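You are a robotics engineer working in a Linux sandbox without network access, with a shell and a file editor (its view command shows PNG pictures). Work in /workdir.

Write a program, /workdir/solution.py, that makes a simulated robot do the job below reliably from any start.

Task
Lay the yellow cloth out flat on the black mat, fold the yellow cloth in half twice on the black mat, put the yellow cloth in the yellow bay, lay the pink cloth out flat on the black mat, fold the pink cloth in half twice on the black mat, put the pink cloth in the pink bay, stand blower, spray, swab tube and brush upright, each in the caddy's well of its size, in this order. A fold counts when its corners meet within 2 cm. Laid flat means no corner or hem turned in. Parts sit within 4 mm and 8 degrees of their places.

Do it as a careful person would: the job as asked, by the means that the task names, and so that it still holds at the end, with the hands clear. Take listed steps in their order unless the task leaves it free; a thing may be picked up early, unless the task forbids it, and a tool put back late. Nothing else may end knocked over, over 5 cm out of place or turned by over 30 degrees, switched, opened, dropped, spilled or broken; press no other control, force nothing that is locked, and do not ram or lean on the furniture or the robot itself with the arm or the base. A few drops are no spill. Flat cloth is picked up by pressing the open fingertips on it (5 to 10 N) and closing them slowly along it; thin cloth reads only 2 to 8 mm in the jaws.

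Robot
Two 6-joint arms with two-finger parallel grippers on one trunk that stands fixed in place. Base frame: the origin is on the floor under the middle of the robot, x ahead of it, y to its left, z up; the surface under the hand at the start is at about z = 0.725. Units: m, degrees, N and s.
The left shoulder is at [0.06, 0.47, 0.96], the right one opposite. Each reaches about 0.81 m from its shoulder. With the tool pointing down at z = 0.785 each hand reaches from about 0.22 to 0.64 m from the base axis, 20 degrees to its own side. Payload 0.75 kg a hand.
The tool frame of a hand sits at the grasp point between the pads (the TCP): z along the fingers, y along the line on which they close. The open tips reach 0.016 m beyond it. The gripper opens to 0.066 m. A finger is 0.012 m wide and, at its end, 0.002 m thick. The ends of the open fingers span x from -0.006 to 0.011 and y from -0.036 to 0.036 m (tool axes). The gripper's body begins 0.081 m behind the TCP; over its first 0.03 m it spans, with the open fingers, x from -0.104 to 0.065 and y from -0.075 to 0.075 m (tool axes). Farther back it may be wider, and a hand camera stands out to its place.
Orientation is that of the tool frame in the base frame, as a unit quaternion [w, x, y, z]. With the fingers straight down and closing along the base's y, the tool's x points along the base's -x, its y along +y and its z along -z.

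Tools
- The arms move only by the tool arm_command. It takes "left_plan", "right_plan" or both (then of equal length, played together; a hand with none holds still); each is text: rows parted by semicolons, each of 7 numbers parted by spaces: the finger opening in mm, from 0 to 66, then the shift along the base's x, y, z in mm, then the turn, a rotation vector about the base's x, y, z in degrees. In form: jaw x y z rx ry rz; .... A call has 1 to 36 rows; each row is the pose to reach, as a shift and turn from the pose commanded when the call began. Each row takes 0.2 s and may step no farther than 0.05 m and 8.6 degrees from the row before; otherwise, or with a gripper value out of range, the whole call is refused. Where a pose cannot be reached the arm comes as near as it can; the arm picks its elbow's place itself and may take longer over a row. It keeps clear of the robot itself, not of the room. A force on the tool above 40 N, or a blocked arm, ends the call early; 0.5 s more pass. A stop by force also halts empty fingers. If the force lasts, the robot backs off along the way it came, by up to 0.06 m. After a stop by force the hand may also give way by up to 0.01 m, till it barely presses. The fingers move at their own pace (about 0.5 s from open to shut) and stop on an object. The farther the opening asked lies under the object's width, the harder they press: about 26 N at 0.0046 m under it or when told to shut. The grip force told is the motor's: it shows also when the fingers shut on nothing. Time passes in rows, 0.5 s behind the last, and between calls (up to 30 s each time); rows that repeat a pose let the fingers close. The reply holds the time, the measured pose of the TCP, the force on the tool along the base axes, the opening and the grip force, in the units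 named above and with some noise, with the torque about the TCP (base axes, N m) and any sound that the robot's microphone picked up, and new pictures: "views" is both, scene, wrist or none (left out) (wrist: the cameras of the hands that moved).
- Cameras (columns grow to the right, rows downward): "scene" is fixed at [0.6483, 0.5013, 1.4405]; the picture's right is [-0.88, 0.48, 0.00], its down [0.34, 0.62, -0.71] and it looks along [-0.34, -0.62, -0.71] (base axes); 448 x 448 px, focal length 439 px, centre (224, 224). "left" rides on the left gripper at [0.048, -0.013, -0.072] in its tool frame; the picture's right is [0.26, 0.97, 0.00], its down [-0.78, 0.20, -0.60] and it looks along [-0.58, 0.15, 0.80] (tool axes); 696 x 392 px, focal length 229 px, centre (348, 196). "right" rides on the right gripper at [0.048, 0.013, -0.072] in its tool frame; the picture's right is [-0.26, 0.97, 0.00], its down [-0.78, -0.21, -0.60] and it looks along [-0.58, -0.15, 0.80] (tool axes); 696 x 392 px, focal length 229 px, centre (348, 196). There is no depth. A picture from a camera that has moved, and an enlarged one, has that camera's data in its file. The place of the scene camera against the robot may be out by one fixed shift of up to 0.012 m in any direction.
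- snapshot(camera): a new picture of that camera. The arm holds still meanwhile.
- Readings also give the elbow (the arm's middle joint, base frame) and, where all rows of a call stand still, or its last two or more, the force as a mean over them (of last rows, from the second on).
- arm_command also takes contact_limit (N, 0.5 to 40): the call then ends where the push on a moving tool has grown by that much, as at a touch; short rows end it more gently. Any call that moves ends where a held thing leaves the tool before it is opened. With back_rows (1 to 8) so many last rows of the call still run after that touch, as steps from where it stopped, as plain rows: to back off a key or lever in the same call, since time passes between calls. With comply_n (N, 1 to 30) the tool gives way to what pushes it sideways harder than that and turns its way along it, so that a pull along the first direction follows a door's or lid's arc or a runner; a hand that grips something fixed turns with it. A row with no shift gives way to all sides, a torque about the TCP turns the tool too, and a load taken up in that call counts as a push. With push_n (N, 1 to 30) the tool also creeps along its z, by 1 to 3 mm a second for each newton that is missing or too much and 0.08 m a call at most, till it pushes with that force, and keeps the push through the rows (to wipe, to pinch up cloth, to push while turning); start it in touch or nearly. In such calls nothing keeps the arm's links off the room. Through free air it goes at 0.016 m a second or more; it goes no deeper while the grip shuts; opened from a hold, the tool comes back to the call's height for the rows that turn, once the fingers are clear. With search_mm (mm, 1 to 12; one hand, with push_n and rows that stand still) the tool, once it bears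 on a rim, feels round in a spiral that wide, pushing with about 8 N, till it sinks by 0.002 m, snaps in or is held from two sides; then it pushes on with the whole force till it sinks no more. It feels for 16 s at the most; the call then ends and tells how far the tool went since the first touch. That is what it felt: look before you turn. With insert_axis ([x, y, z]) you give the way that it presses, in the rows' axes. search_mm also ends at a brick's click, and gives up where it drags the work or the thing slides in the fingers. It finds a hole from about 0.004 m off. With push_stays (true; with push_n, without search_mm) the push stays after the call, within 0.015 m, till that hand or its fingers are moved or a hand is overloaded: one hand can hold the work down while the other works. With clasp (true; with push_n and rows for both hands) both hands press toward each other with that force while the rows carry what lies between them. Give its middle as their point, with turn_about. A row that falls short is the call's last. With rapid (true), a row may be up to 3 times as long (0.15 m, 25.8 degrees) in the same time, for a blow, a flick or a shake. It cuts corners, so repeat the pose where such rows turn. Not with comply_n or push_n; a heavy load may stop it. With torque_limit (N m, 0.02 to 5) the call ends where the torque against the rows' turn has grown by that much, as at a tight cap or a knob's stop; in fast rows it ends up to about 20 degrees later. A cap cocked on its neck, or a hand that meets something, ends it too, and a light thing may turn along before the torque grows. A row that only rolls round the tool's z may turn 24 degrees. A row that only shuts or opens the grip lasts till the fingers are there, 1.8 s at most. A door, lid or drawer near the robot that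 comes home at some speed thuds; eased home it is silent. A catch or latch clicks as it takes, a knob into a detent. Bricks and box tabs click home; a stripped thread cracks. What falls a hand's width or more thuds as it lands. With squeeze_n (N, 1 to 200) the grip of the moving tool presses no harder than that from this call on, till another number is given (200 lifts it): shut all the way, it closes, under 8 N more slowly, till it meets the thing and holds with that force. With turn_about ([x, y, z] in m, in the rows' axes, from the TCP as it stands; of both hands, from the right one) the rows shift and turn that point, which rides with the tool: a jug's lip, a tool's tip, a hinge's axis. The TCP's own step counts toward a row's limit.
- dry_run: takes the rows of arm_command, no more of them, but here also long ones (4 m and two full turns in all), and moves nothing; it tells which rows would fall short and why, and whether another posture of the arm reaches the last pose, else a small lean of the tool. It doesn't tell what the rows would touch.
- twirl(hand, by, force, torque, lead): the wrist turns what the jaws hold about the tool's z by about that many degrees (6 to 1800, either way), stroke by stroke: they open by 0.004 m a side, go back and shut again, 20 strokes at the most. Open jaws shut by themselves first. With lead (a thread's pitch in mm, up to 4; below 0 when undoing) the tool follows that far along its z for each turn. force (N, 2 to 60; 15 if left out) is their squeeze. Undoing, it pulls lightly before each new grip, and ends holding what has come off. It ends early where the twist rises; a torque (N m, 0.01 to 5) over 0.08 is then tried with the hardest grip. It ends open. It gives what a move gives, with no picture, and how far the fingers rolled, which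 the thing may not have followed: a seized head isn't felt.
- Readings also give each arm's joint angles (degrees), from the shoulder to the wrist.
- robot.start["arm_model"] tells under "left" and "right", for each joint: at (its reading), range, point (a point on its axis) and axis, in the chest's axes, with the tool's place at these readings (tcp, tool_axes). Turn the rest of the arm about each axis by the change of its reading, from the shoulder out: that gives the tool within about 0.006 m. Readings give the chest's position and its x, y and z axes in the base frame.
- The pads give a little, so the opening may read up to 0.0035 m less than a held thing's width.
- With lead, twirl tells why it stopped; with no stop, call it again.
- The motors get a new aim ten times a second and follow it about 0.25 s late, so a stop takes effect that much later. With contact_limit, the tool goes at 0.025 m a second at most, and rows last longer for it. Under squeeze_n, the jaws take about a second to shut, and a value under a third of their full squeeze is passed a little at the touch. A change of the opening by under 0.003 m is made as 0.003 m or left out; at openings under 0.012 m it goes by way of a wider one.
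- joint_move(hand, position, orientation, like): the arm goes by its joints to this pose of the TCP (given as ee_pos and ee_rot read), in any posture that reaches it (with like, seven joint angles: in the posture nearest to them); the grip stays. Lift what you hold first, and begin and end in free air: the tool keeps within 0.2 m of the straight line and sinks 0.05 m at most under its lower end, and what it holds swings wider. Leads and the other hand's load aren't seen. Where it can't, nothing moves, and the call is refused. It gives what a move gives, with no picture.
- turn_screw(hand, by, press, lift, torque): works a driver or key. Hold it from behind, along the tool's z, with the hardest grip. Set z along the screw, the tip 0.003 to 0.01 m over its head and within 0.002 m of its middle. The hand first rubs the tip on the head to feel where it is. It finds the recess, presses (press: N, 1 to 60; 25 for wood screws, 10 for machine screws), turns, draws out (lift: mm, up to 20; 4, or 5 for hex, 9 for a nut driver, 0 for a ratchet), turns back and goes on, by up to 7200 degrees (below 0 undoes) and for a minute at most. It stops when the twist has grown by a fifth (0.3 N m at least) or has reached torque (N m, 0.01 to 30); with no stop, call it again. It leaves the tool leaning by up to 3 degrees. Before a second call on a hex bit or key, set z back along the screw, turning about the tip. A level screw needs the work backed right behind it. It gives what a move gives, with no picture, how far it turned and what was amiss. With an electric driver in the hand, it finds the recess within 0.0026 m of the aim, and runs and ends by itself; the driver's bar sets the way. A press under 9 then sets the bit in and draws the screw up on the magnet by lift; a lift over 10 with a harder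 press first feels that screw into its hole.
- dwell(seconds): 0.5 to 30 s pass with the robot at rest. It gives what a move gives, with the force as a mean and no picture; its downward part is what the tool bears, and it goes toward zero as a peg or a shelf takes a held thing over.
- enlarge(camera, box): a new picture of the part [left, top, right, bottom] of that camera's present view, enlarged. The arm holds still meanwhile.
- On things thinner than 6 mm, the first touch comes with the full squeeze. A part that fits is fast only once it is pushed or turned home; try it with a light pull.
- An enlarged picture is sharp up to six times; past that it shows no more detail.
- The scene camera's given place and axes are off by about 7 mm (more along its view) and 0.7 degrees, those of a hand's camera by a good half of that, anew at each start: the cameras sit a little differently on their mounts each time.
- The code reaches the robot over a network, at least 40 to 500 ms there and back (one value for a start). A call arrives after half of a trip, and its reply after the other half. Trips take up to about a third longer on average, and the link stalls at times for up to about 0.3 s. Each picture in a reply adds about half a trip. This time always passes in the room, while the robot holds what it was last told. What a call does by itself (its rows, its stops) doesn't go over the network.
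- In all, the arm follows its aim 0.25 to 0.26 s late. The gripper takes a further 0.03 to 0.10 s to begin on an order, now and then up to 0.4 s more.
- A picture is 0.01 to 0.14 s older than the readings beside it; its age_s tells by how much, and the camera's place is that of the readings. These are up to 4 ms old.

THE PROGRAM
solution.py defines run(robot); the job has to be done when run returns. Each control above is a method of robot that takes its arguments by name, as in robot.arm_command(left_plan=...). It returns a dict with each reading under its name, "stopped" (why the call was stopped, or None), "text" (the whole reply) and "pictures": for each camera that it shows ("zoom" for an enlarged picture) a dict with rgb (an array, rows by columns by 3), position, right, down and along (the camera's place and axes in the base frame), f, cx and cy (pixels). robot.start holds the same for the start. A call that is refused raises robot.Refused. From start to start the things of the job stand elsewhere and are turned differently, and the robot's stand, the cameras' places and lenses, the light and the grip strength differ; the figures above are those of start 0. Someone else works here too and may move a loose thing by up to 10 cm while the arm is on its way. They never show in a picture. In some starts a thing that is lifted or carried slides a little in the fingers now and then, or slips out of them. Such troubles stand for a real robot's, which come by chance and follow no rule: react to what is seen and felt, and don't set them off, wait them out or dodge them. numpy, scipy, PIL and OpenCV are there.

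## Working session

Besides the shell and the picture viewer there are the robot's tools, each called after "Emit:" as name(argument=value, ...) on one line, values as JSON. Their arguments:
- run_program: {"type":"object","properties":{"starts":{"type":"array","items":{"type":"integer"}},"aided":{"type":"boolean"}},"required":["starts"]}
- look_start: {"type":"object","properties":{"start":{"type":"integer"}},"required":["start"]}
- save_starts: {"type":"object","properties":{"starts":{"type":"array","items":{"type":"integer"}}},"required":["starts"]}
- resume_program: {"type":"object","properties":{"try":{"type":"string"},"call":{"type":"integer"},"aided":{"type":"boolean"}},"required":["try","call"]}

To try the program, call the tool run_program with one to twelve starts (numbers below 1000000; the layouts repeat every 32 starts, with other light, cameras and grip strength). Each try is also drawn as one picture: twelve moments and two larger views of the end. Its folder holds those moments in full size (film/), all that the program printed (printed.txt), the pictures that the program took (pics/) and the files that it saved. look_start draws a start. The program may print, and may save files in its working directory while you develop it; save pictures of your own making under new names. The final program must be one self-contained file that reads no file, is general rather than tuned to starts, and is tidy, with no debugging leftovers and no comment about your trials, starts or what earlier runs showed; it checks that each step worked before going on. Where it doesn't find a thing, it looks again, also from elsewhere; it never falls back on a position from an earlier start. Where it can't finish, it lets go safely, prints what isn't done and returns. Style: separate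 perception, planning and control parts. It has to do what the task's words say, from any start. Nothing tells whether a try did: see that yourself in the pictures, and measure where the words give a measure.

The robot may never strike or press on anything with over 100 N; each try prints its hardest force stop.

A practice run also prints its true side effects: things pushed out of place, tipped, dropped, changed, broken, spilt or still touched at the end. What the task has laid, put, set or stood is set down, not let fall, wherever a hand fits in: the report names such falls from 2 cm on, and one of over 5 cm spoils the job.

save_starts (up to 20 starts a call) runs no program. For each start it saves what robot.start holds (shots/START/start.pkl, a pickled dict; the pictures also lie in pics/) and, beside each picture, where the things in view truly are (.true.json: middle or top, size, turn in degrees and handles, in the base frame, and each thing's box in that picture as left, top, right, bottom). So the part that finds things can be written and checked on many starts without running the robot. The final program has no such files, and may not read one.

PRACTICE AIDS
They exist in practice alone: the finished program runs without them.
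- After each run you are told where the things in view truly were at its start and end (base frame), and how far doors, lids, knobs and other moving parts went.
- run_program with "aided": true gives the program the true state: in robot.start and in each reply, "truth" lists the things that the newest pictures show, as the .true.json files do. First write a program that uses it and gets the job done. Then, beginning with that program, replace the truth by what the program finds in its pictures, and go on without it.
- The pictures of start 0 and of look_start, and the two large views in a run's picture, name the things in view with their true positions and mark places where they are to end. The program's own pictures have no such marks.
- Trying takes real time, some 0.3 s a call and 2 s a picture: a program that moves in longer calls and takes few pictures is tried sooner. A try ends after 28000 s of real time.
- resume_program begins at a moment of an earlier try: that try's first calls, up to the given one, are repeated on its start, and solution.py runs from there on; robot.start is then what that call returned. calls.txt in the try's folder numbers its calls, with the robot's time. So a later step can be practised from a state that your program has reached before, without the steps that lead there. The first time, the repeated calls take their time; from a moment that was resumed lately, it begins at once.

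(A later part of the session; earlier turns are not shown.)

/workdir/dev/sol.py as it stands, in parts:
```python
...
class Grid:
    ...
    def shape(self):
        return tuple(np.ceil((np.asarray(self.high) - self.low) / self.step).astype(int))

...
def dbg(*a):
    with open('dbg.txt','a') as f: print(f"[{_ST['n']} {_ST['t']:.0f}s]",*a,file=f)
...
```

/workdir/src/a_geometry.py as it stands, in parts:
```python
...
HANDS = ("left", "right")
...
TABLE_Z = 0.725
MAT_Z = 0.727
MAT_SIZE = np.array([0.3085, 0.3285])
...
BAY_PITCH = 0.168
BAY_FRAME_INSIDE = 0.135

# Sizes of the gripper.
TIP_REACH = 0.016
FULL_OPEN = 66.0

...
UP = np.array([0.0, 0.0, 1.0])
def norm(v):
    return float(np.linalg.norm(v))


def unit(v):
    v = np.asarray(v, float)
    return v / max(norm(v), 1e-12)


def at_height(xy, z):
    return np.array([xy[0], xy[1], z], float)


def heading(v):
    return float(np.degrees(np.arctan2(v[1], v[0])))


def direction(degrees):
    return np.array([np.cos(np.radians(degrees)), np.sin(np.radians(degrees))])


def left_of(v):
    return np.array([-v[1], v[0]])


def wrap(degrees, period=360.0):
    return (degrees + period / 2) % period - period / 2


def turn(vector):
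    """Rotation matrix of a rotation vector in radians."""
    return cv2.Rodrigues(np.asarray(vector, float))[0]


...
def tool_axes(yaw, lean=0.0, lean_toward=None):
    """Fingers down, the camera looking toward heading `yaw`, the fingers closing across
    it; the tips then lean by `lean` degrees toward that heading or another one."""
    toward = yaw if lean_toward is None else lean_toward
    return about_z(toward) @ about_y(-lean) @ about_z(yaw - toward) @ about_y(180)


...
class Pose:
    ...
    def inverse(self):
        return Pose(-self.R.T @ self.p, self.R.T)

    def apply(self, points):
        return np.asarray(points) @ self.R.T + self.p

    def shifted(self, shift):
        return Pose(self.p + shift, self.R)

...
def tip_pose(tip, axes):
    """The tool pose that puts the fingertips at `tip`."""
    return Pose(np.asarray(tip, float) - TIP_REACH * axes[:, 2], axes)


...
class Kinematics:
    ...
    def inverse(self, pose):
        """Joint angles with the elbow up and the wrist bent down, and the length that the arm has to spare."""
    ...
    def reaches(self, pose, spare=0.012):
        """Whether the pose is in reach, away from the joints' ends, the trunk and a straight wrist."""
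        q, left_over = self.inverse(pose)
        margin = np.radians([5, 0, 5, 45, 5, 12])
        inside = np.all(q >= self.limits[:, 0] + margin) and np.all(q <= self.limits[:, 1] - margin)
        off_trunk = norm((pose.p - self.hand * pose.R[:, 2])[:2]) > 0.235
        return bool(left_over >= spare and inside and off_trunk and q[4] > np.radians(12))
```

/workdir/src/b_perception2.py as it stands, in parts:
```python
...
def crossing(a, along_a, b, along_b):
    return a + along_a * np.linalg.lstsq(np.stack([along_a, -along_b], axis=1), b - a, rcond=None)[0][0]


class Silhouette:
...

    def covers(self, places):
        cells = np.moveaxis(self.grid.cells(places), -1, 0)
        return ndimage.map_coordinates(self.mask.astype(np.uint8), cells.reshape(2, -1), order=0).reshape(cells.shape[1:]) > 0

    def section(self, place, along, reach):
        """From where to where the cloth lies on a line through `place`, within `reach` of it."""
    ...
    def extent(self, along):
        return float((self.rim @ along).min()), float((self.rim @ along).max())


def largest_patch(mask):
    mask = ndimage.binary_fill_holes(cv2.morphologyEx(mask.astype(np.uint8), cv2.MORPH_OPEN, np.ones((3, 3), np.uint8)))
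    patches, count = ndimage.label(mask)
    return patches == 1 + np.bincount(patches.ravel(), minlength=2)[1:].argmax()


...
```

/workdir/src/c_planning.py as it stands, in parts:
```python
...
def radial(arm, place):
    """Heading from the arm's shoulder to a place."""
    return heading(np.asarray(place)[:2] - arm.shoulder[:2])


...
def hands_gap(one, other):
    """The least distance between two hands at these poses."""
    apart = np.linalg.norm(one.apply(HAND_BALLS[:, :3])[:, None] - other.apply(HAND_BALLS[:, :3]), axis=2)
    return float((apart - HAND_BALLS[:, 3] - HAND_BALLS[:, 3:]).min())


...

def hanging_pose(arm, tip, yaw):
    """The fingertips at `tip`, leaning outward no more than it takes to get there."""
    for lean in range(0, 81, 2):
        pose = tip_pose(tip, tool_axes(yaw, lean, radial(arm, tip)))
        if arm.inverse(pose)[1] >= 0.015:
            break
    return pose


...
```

View /workdir/view/a.png

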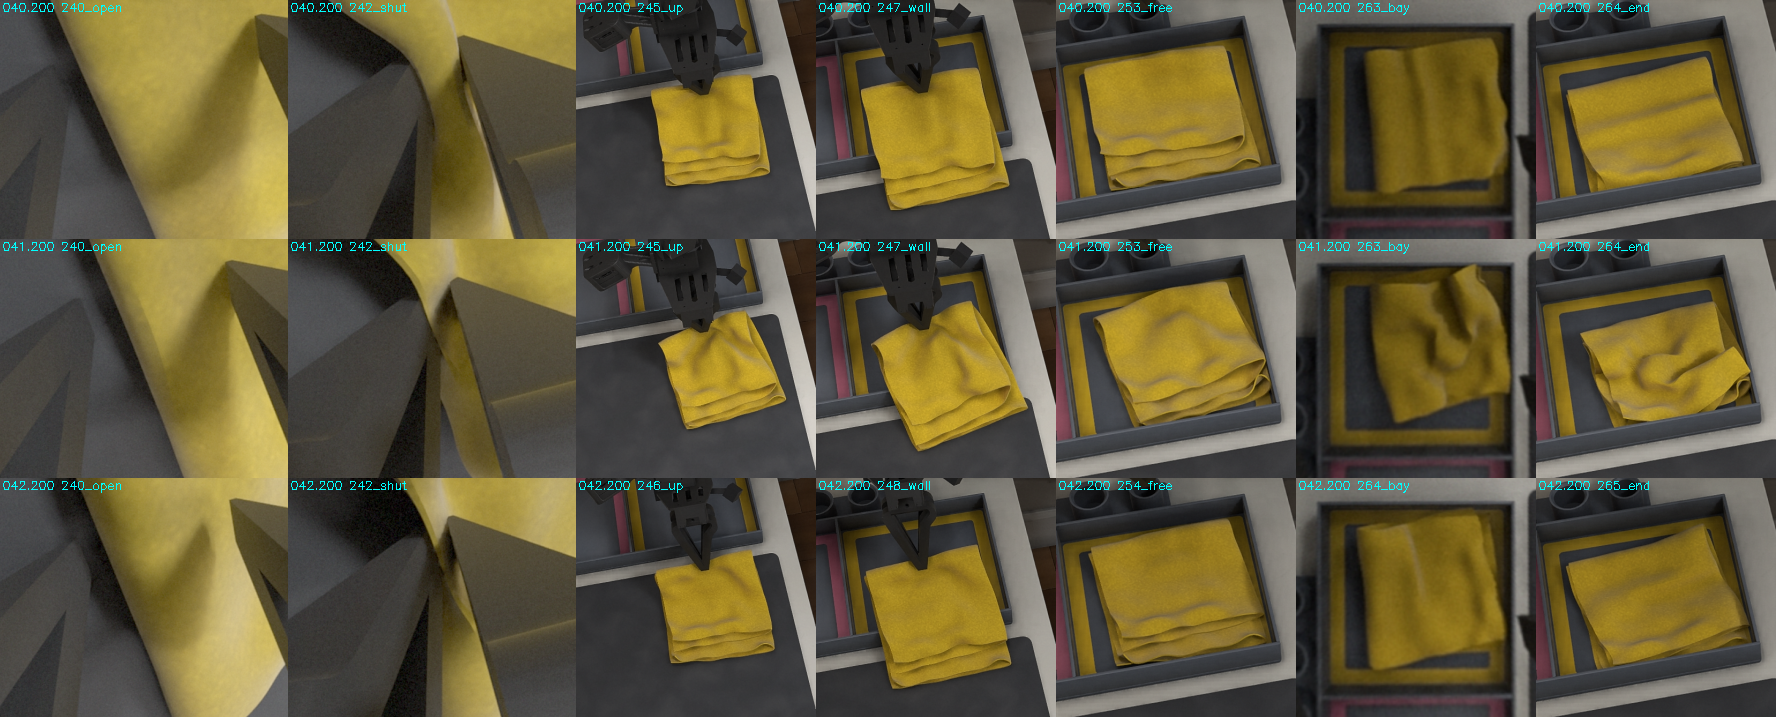

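```bash
cd /workdir; cat >> src/b_perception2.py <<'EOF'


class Quad:
    """The four straight sides that fit a silhouette best. The corners run near right, far
    right, far left, near left; side k leads from corner k to the next."""

    def __init__(self, shape):
        self.shape = shape
        box = cv2.boxPoints(cv2.minAreaRect((1000 * shape.rim).astype(np.float32))).astype(float) / 1000
        box = box[np.argsort([wrap(heading(corner - box.mean(axis=0))) for corner in box])]
        sides = [self.fit_side(start, end) for start, end in zip(box, np.roll(box, -1, axis=0))]
        self.corners = np.array([crossing(*sides[k - 1], *sides[k]) for k in range(4)])
        self.centre = self.corners.mean(axis=0)
        self.sides = np.roll(self.corners, -1, axis=0) - self.corners
        self.lengths = np.linalg.norm(self.sides, axis=1)
        depth = np.min([(shape.rim - corner) @ left_of(unit(side)) for corner, side in zip(self.corners, self.sides)], axis=0)
        self.dent, self.bulge = float(depth.max()), float(-depth.min())
        self.blunt = float(np.linalg.norm(shape.rim - self.corners[:, None], axis=2).min(axis=1).max())
        self.skew = abs(norm(self.corners[2] - self.corners[0]) - norm(self.corners[3] - self.corners[1]))

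    def fit_side(self, start, end):
        along = unit(end - start)
        run, depth = (self.shape.rim - start) @ along, (self.shape.rim - start) @ left_of(along)
        near = (run > 0.015) & (run < norm(end - start) - 0.015) & (depth < 0.035)
        if near.sum() < 10:
            return start, along
        line = np.array([0.0, np.median(depth[near])])
        for _ in range(8):
            line = np.polyfit(run[near], depth[near], 1, w=1 / np.hypot(0.002, depth[near] - np.polyval(line, run[near])))
        return start + line[1] * left_of(along), unit(along + line[0] * left_of(along))

    def middle_of(self, side):
        return self.corners[side] + self.sides[side] / 2

    def inward(self, side):
        return left_of(unit(self.sides[side]))

    def margin_on(self, frame, size):
        """How far the cloth keeps inside a rectangle of that size round a frame."""
        return float((size / 2 - np.abs((self.shape.rim - frame.p[:2]) @ frame.R[:2, :2])).min())
EOF
cat > src/c_planning2.py <<'EOF'


# --------------------------------------------------------------------------------------
# Planning: taking hold of cloth
# --------------------------------------------------------------------------------------
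SIDES = {"left": 1, "right": -1}


def tilted(pose, toward, degrees):
    """The pose with its fingertips kept in place and pointing more toward a direction."""
    return tip_pose(pose.tip, turn(-np.radians(degrees) * at_height(left_of(toward), 0.0)) @ pose.R)


def leaning_into_reach(arm, pose):
    """The pose with its fingertips kept in place, leaning outward as far as it takes."""
    for lean in range(0, 70, 2):
        leaning = tilted(pose, direction(radial(arm, pose.tip)), lean)
        if arm.inverse(leaning)[1] > 0.016:
            break
    return leaning


def can_follow(arm, poses):
    """Whether the arm reaches all the poses, one after the other without unwinding a joint."""
    angles = np.array([arm.inverse(pose)[0] for pose in poses])
    return all(arm.reaches(pose, 0.008) for pose in poses) and np.abs(np.diff(angles, axis=0)).max() < np.radians(100)


def between(start, end, count):
    """So many even steps from one list of numbers to another, without the start."""
    return list(np.linspace(np.asarray(start, float), np.asarray(end, float), count + 1)[1:])


@dataclass
class Grasp:
    """The open fingertips press on at `pose`; the tool goes by `drift` while they shut."""

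    pose: Pose
    yaw: float
    opening: float
    drift: np.ndarray
    force: float
    cost: float

    @property
    def shut(self):
        return self.pose.shifted(self.drift)

    @property
    def fingertips(self):
        return self.pose.tip[:2] + np.outer([-1, 1], self.pose.R[:2, 1]) * self.opening / 2000


def grasps_at(arm, tip, closing, opening, tilt, drift, force, cost=0.0):
    """The ways to set both fingertips down round `tip`, closing along a direction."""
    found = []
    for yaw in heading(closing) + np.array([90, -90]):
        twist = abs(wrap(yaw - radial(arm, tip)))
        poses = ((lean, tilted(tip_pose(tip, tool_axes(yaw, lean if twist < 100 else -0.7 * lean)), closing, tilt))
                 for lean in range(0, 41, 4))
        poses = ((lean, pose) for lean, pose in poses if arm.reaches(pose) and arm.reaches(pose.shifted(drift + 0.04 * UP)))
        found += [Grasp(pose, yaw, opening, drift, force, cost + (lean / 40) ** 2 + (twist / 150) ** 2)
                  for lean, pose in itertools.islice(poses, 0, 7, 3)]
    return sorted(found, key=lambda grasp: grasp.cost)


def scoops(arm, edge, inward, opening=36.0, tilt=8.0, cost=0.0):
    """Grasps of all the layers at an edge: the outer fingertip comes down beside it and
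    pushes it up against the inner one, which stays where it presses."""
    drift = opening / 2000 * at_height(inward, -np.sin(np.radians(tilt)))
    return grasps_at(arm, edge + at_height(-0.008 * inward, 0.0) + drift * [1, 1, -1], inward, opening, tilt, drift, 6.0, cost)


def pinches(arm, middle, closing, opening=40.0, cost=0.0):
    """Grasps of the top layer alone: both fingertips press on it and raise a ridge."""
    return grasps_at(arm, middle, closing, opening, 0.0, np.zeros(3), 8.0, cost)


@dataclass
class Span:
    """Two hands that hold the ends of a line. A state of it is: x, y and z of its middle,
    its heading from right to left, its length, and the fingers' roll toward its right."""

    arms: dict
    twists: dict

    def poses(self, state):
        x, y, z, bearing, length, roll = state
        along = direction(bearing)
        for pitch in range(0, 41, 6):
            poses = {}
            for hand, side in SIDES.items():
                axes = tool_axes(bearing + self.twists[hand], pitch, heading(-side * along))
                pose = tip_pose(np.array([x, y, z]) + at_height(side * length / 2 * along, 0.0), axes)
                poses[hand] = leaning_into_reach(self.arms[hand], tilted(pose, -left_of(along), roll))
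            if hands_gap(*poses.values()) > 0.015:
                break
        return poses

    def paths(self, states):
        poses = [self.poses(state) for state in states]
        return {hand: [pair[hand] for pair in poses] for hand in HANDS}

    def can_follow(self, grasps, states):
        paths = self.paths(states)
        return (all(can_follow(self.arms[hand], [grasps[hand].shut] + paths[hand]) for hand in HANDS)
                and all(hands_gap(*pair) > 0.005 for pair in zip(*paths.values())))


def span_state(poses):
    """The state of the line between the fingertips at these poses."""
    across = (poses["left"].tip - poses["right"].tip)[:2]
    return np.array([*(poses["left"].tip + poses["right"].tip) / 2, 90 + wrap(heading(across) - 90), norm(across), 0.0])


def grasp_pairs(options):
    """Pairs of grasps that keep the hands clear of each other, the handiest first."""
    for pair in sorted(itertools.product(options["left"], options["right"]), key=lambda pair: pair[0].cost + pair[1].cost):
        if all(hands_gap(*(grasp.pose.shifted(share * grasp.drift) for grasp in pair)) > 0.01 for share in (0, 1)):
            yield dict(zip(HANDS, pair))


# --------------------------------------------------------------------------------------
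# Planning: opening a crumpled cloth
# --------------------------------------------------------------------------------------
@dataclass
class Table:
    """What the cloth's plans need to know of the place of work."""

    arms: dict
    mat: Pose
    caddy: Pose
    other_cloth: np.ndarray

    def surface(self, place):
        on_mat = np.all(np.abs(self.mat.inverse().apply(at_height(place, 0.0))[:2]) < MAT_SIZE / 2)
        return at_height(place, MAT_Z if on_mat else TABLE_Z)

    def is_clear(self, grasp):
        """Whether the fingertips keep off the caddy and the other cloth."""
        for tip in grasp.fingertips:
            if over_caddy(self.caddy, tip, 0.015) or (np.linalg.norm(self.other_cloth - tip, axis=1) < 0.012).any():
                return False
        return True

    def on_mat(self, x, y):
        """A place given from the mat's middle along its sides."""
        return self.mat.apply([x, y, 0.0])[:2]

    @property
    def lane(self):
        """The y of the free lane, between both arms, in which a cloth is opened."""
        ahead = self.other_cloth[self.other_cloth[:, 1] > self.mat.p[1], 1]
        return float(np.clip(ahead.min(initial=1.0) - 0.17, self.mat.p[1] + 0.04, 0.0))


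@dataclass
class Handle:
    """A place on a cloth's rim by which it may be taken."""

    point: np.ndarray
    inward: np.ndarray
    merit: float
    corner: Corner = None


@dataclass
class History:
    """What the last moves tell of a cloth: which way it trailed, where true corners were let
    go, whether it may lie double, and where a grasp came up empty."""

    trail: np.ndarray = None
    released: list = field(default_factory=list)
    doubled: bool = False
    missed: list = field(default_factory=list)


def find_handles(shape, history):
    """The corners of the silhouette, by how likely each is a corner of the cloth, and plain
    places on its outer rim between them. What hung lowest, and so trailed, is a corner."""
    handles = []
    for corner in shape.corners:
        merit = 0.7 * np.exp(-((corner.angle - 90) / 25) ** 2 - (corner.crookedness / 0.003) ** 2) + 0.1
        if history.trail is not None:
            merit += 0.8 * np.exp((corner.point @ history.trail - shape.extent(history.trail)[1]) / 0.05)
        merit += 0.5 * any(norm(corner.point - place) < 0.04 for place in history.released)
        square = corner.crookedness < 0.003
        handles.append(Handle(corner.point, corner.inward if square else shape.inward(corner.index), merit, corner))
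    hull = cv2.convexHull((1000 * shape.rim).astype(np.float32))
    for index in range(0, len(shape.rim), 25):
        point = shape.rim[index]
        if cv2.pointPolygonTest(hull, tuple(1000 * point), True) < 5 and all(norm(point - h.point) > 0.02 for h in handles):
            handles.append(Handle(point, shape.inward(index), 0.0))
    for handle in handles:
        handle.merit -= 0.3 * sum(norm(handle.point - place) < 0.03 for place in history.missed)
    return handles


def handle_grasps(table, hand, shape, handle, history):
    """Grasps close to a handle, from any side."""
    top_only = history.doubled != (sum(norm(handle.point - place) < 0.03 for place in history.missed) % 2 == 1)
    target, found = handle.point + (0.032 if top_only else 0.02) * handle.inward, []
    for swing in (0, -45, 45, -75, 75):
        closing = direction(heading(handle.inward) + swing)
        first, last = shape.section(target, closing, 0.07)
        if top_only and last - first > 0.05 and first > -0.045:
            found += pinches(table.arms[hand], table.surface(target + (first + 0.025) * closing), closing, 36.0)
        elif not top_only and -0.035 < first < 0:
            found += scoops(table.arms[hand], table.surface(target + first * closing), closing, cost=(swing / 150) ** 2)
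    return [grasp for grasp in found if table.is_clear(grasp)]


def hem_direction(handle, other):
    """The direction of the straight hem that leads from a square corner toward another, or None."""
    corner = handle.corner
    if corner is None or abs(corner.angle - 90) > 22 or corner.crookedness > 0.002:
        return None
    hem = max((corner.ahead, corner.behind), key=lambda way: way @ (other.point - handle.point))
    return hem if hem @ unit(other.point - handle.point) > 0.85 else None


@dataclass
class Spread:
    """A plan to take a cloth by two places, draw it taut and lay it out."""

    handles: dict
    grasps: dict
    span: Span
    by_hem: bool


def hanging_state(table, length):
    return np.array([0.36, table.lane, MAT_Z + 0.28, 90.0, length, 0.0])


def outward_lay(table, length):
    """Trails the cloth out away from the robot, which leaves its lowest corners handy."""
    start = np.array([max(table.on_mat(-0.165, 0)[0], 0.27), table.lane, MAT_Z + 0.28, 90.0, length, 0.0])
    return [start] + between(start, [start[0] + 0.335, table.lane, MAT_Z + 0.022, 90.0, length, 0.0], 6)


def mat_lay(table, length):
    """Trails a cloth that hangs from one hem in toward the robot, square on the mat."""
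    bearing = heading(table.mat.R[:, 1])
    start = np.array([*table.on_mat(0.165, 0.03), MAT_Z + 0.245, bearing, length, 0.0])
    return [start] + between(start, [*table.on_mat(-0.105, 0.015), MAT_Z + 0.016, bearing, length, 25.0], 6)


def hem_spread(table, handles):
    """A spread by the two ends of one hem, or None."""
    hems = {hand: hem_direction(handles[hand], handles[other]) for hand, other in zip(HANDS, HANDS[::-1])}
    if any(hem is None for hem in hems.values()):
        return None
    options = {}
    for hand, hem in hems.items():
        inward = left_of(hem) * np.sign(left_of(hem) @ handles[hand].inward)
        options[hand] = scoops(table.arms[hand], table.surface(handles[hand].point + 0.017 * hem), inward)
    for grasps in itertools.islice(grasp_pairs({h: [g for g in options[h] if table.is_clear(g)] for h in HANDS}), 4):
        span = Span(table.arms, {hand: grasps[hand].yaw - heading(-side * hems[hand]) for hand, side in SIDES.items()})
        state = span_state({hand: grasp.shut for hand, grasp in grasps.items()})
        rise = between(state, hanging_state(table, state[4]), 3)
        if all(span.can_follow(grasps, rise + lay(table, 0.215)) for lay in (outward_lay, mat_lay)):
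            return Spread(handles, grasps, span, True)
    return None


def rough_spread(table, shape, handles, history):
    options = {hand: handle_grasps(table, hand, shape, handles[hand], history) for hand in HANDS}
    for grasps in itertools.islice(grasp_pairs(options), 4):
        state = span_state({hand: grasp.shut for hand, grasp in grasps.items()})
        span = Span(table.arms, {hand: grasp.yaw - state[3] for hand, grasp in grasps.items()})
        if span.can_follow(grasps, between(state, hanging_state(table, state[4]), 3) + outward_lay(table, state[4])):
            return Spread(handles, grasps, span, False)
    return None


def pair_merit(shape, one, other):
    """Best are two likely corners a side's length apart, with all the cloth on one side of them."""
    length = norm(one.point - other.point)
    offsets = (shape.rim - one.point) @ left_of(unit(other.point - one.point))
    beyond = min(offsets.max(), -offsets.min())
    return one.merit + other.merit - 8 * max(0.0, 0.23 - length) - 20 * max(0.0, length - 0.275) - 12 * beyond


def plan_spread(table, shape, history):
    """The most promising spread that the arms can do, or None."""
    pairs = [(pair_merit(shape, *pair), pair) for pair in itertools.combinations(find_handles(shape, history), 2)
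             if norm(pair[0].point - pair[1].point) > 0.15]
    for merit, pair in sorted(pairs, key=lambda entry: -entry[0])[:12]:
        if merit < 0.6:
            break
        pair = sorted(pair, key=lambda handle: -handle.point[1])
        for order in [pair, pair[::-1]][:1 + (abs(unit(pair[0].point - pair[1].point)[1]) < 0.5)]:
            handles = dict(zip(HANDS, order))
            plan = (not history.doubled and hem_spread(table, handles)) or rough_spread(table, shape, handles, history)
            if plan:
                dbg("spread merit %.2f" % merit, [round(h.merit, 2) for h in order], "hem", plan.by_hem)  #dbg
                return plan
    return None


@dataclass
class Drag:
    """A plan to hang a cloth from one hand and trail it out across the lane."""

    hand: str
    handle: Handle
    grasp: Grasp
    rise: list
    lay: list


def drag_by(table, hand, handle, grasp):
    arm, side = table.arms[hand], SIDES[hand]
    start = np.array([max(table.on_mat(-0.13, 0)[0], 0.30), table.lane - side * 0.21, MAT_Z + 0.35])
    end = np.array([start[0] + 0.14, table.lane + side * 0.18, MAT_Z + 0.022])
    first = radial(arm, grasp.shut.tip) + wrap(grasp.yaw - radial(arm, grasp.shut.tip))
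    outward = radial(arm, (start + end) / 2)
    untwisted = wrap(first + heading(start - end) - heading(handle.inward) - outward)
    top = at_height(0.6 * grasp.shut.tip + 0.4 * start, start[2])
    for limit in (120, 80, 40):
        yaw = outward + np.clip(untwisted, -limit, limit)
        halfway = [*top, (first + yaw) / 2]
        rise, lay = ([leaning_into_reach(arm, tip_pose(way[:3], tool_axes(way[3]))) for way in ways] for ways in (
            between([*grasp.shut.tip, first], halfway, 3) + between(halfway, [*start, yaw], 3),
            between([*start, yaw], [*end, yaw], 6)))
        if can_follow(arm, [grasp.shut] + rise + lay):
            return Drag(hand, handle, grasp, rise, lay)
    return None


def plan_drag(table, shape, history):
    """A drag by the likeliest corner that a hand can get, or None."""
    handles = sorted(find_handles(shape, history), key=lambda handle: -handle.merit - 3 * norm(handle.point - shape.centre))
    for handle in handles:
        options = [(hand, grasp) for hand in HANDS for grasp in handle_grasps(table, hand, shape, handle, history)]
        for hand, grasp in sorted(options, key=lambda option: option[1].cost)[:5]:
            plan = drag_by(table, hand, handle, grasp)
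            if plan:
                return plan
    return None
EOF
python3 - <<'EOF'
import re
p='/workdir/src/b_perception2.py'; s=open(p).read()
s=s.replace('''    def covers(self, places):''','''    def inward(self, index, arm=25):
        """The direction into the cloth at a point of the rim."""
        return left_of(unit(self.rim[(index + arm) % len(self.rim)] - self.rim[index - arm]))

    def covers(self, places):''')
s=s.replace('''def largest_patch(mask):''','''def over_caddy(caddy, places, margin):
    """Whether places lie within a margin round the caddy, whose frame is given."""
    local = (np.asarray(places)[..., :2] - caddy.p[:2]) @ caddy.R[:2, :2]
    return np.all((local > CADDY_BOX[0] - margin) & (local < CADDY_BOX[1] + margin), axis=-1)


def largest_patch(mask):''')
open(p,'w').write(s)
p='/workdir/src/a_geometry.py'; s=open(p).read()
s=s.replace('''BAY_FRAME_INSIDE = 0.135
''','''BAY_FRAME_INSIDE = 0.135
CADDY_BOX = np.array([[-0.17, -0.138], [0.17, 0.086]])
CADDY_TOP = 0.753
CLOTH_SIDE = 0.254
''')
open(p,'w').write(s)
p='/workdir/src/c_planning.py'; s=open(p).read()
s=s[:s.index('\n\ndef hanging_pose')]
open(p,'w').write(s)
EOF
grep -h "mat \[\|caddy \|right [0-9]" runs/014_start200/dbg.txt | head
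```

```text
[3 4s] caddy 0.19354312121868134 [ 0.465  -0.37   -0.0873]
[41 51s] right 932 [array([ 0.5,  0.2,  0.1, -1.8, -0.9, -2.7]), array([ 1.7, -2. ,  2. ,  2.5, -2.7, -5.3]), array([0.1, 2.3, 2.8]), array([452.6, -98.4,  -0.2]), array([ 482.2, -368.7,    2.3])]
```

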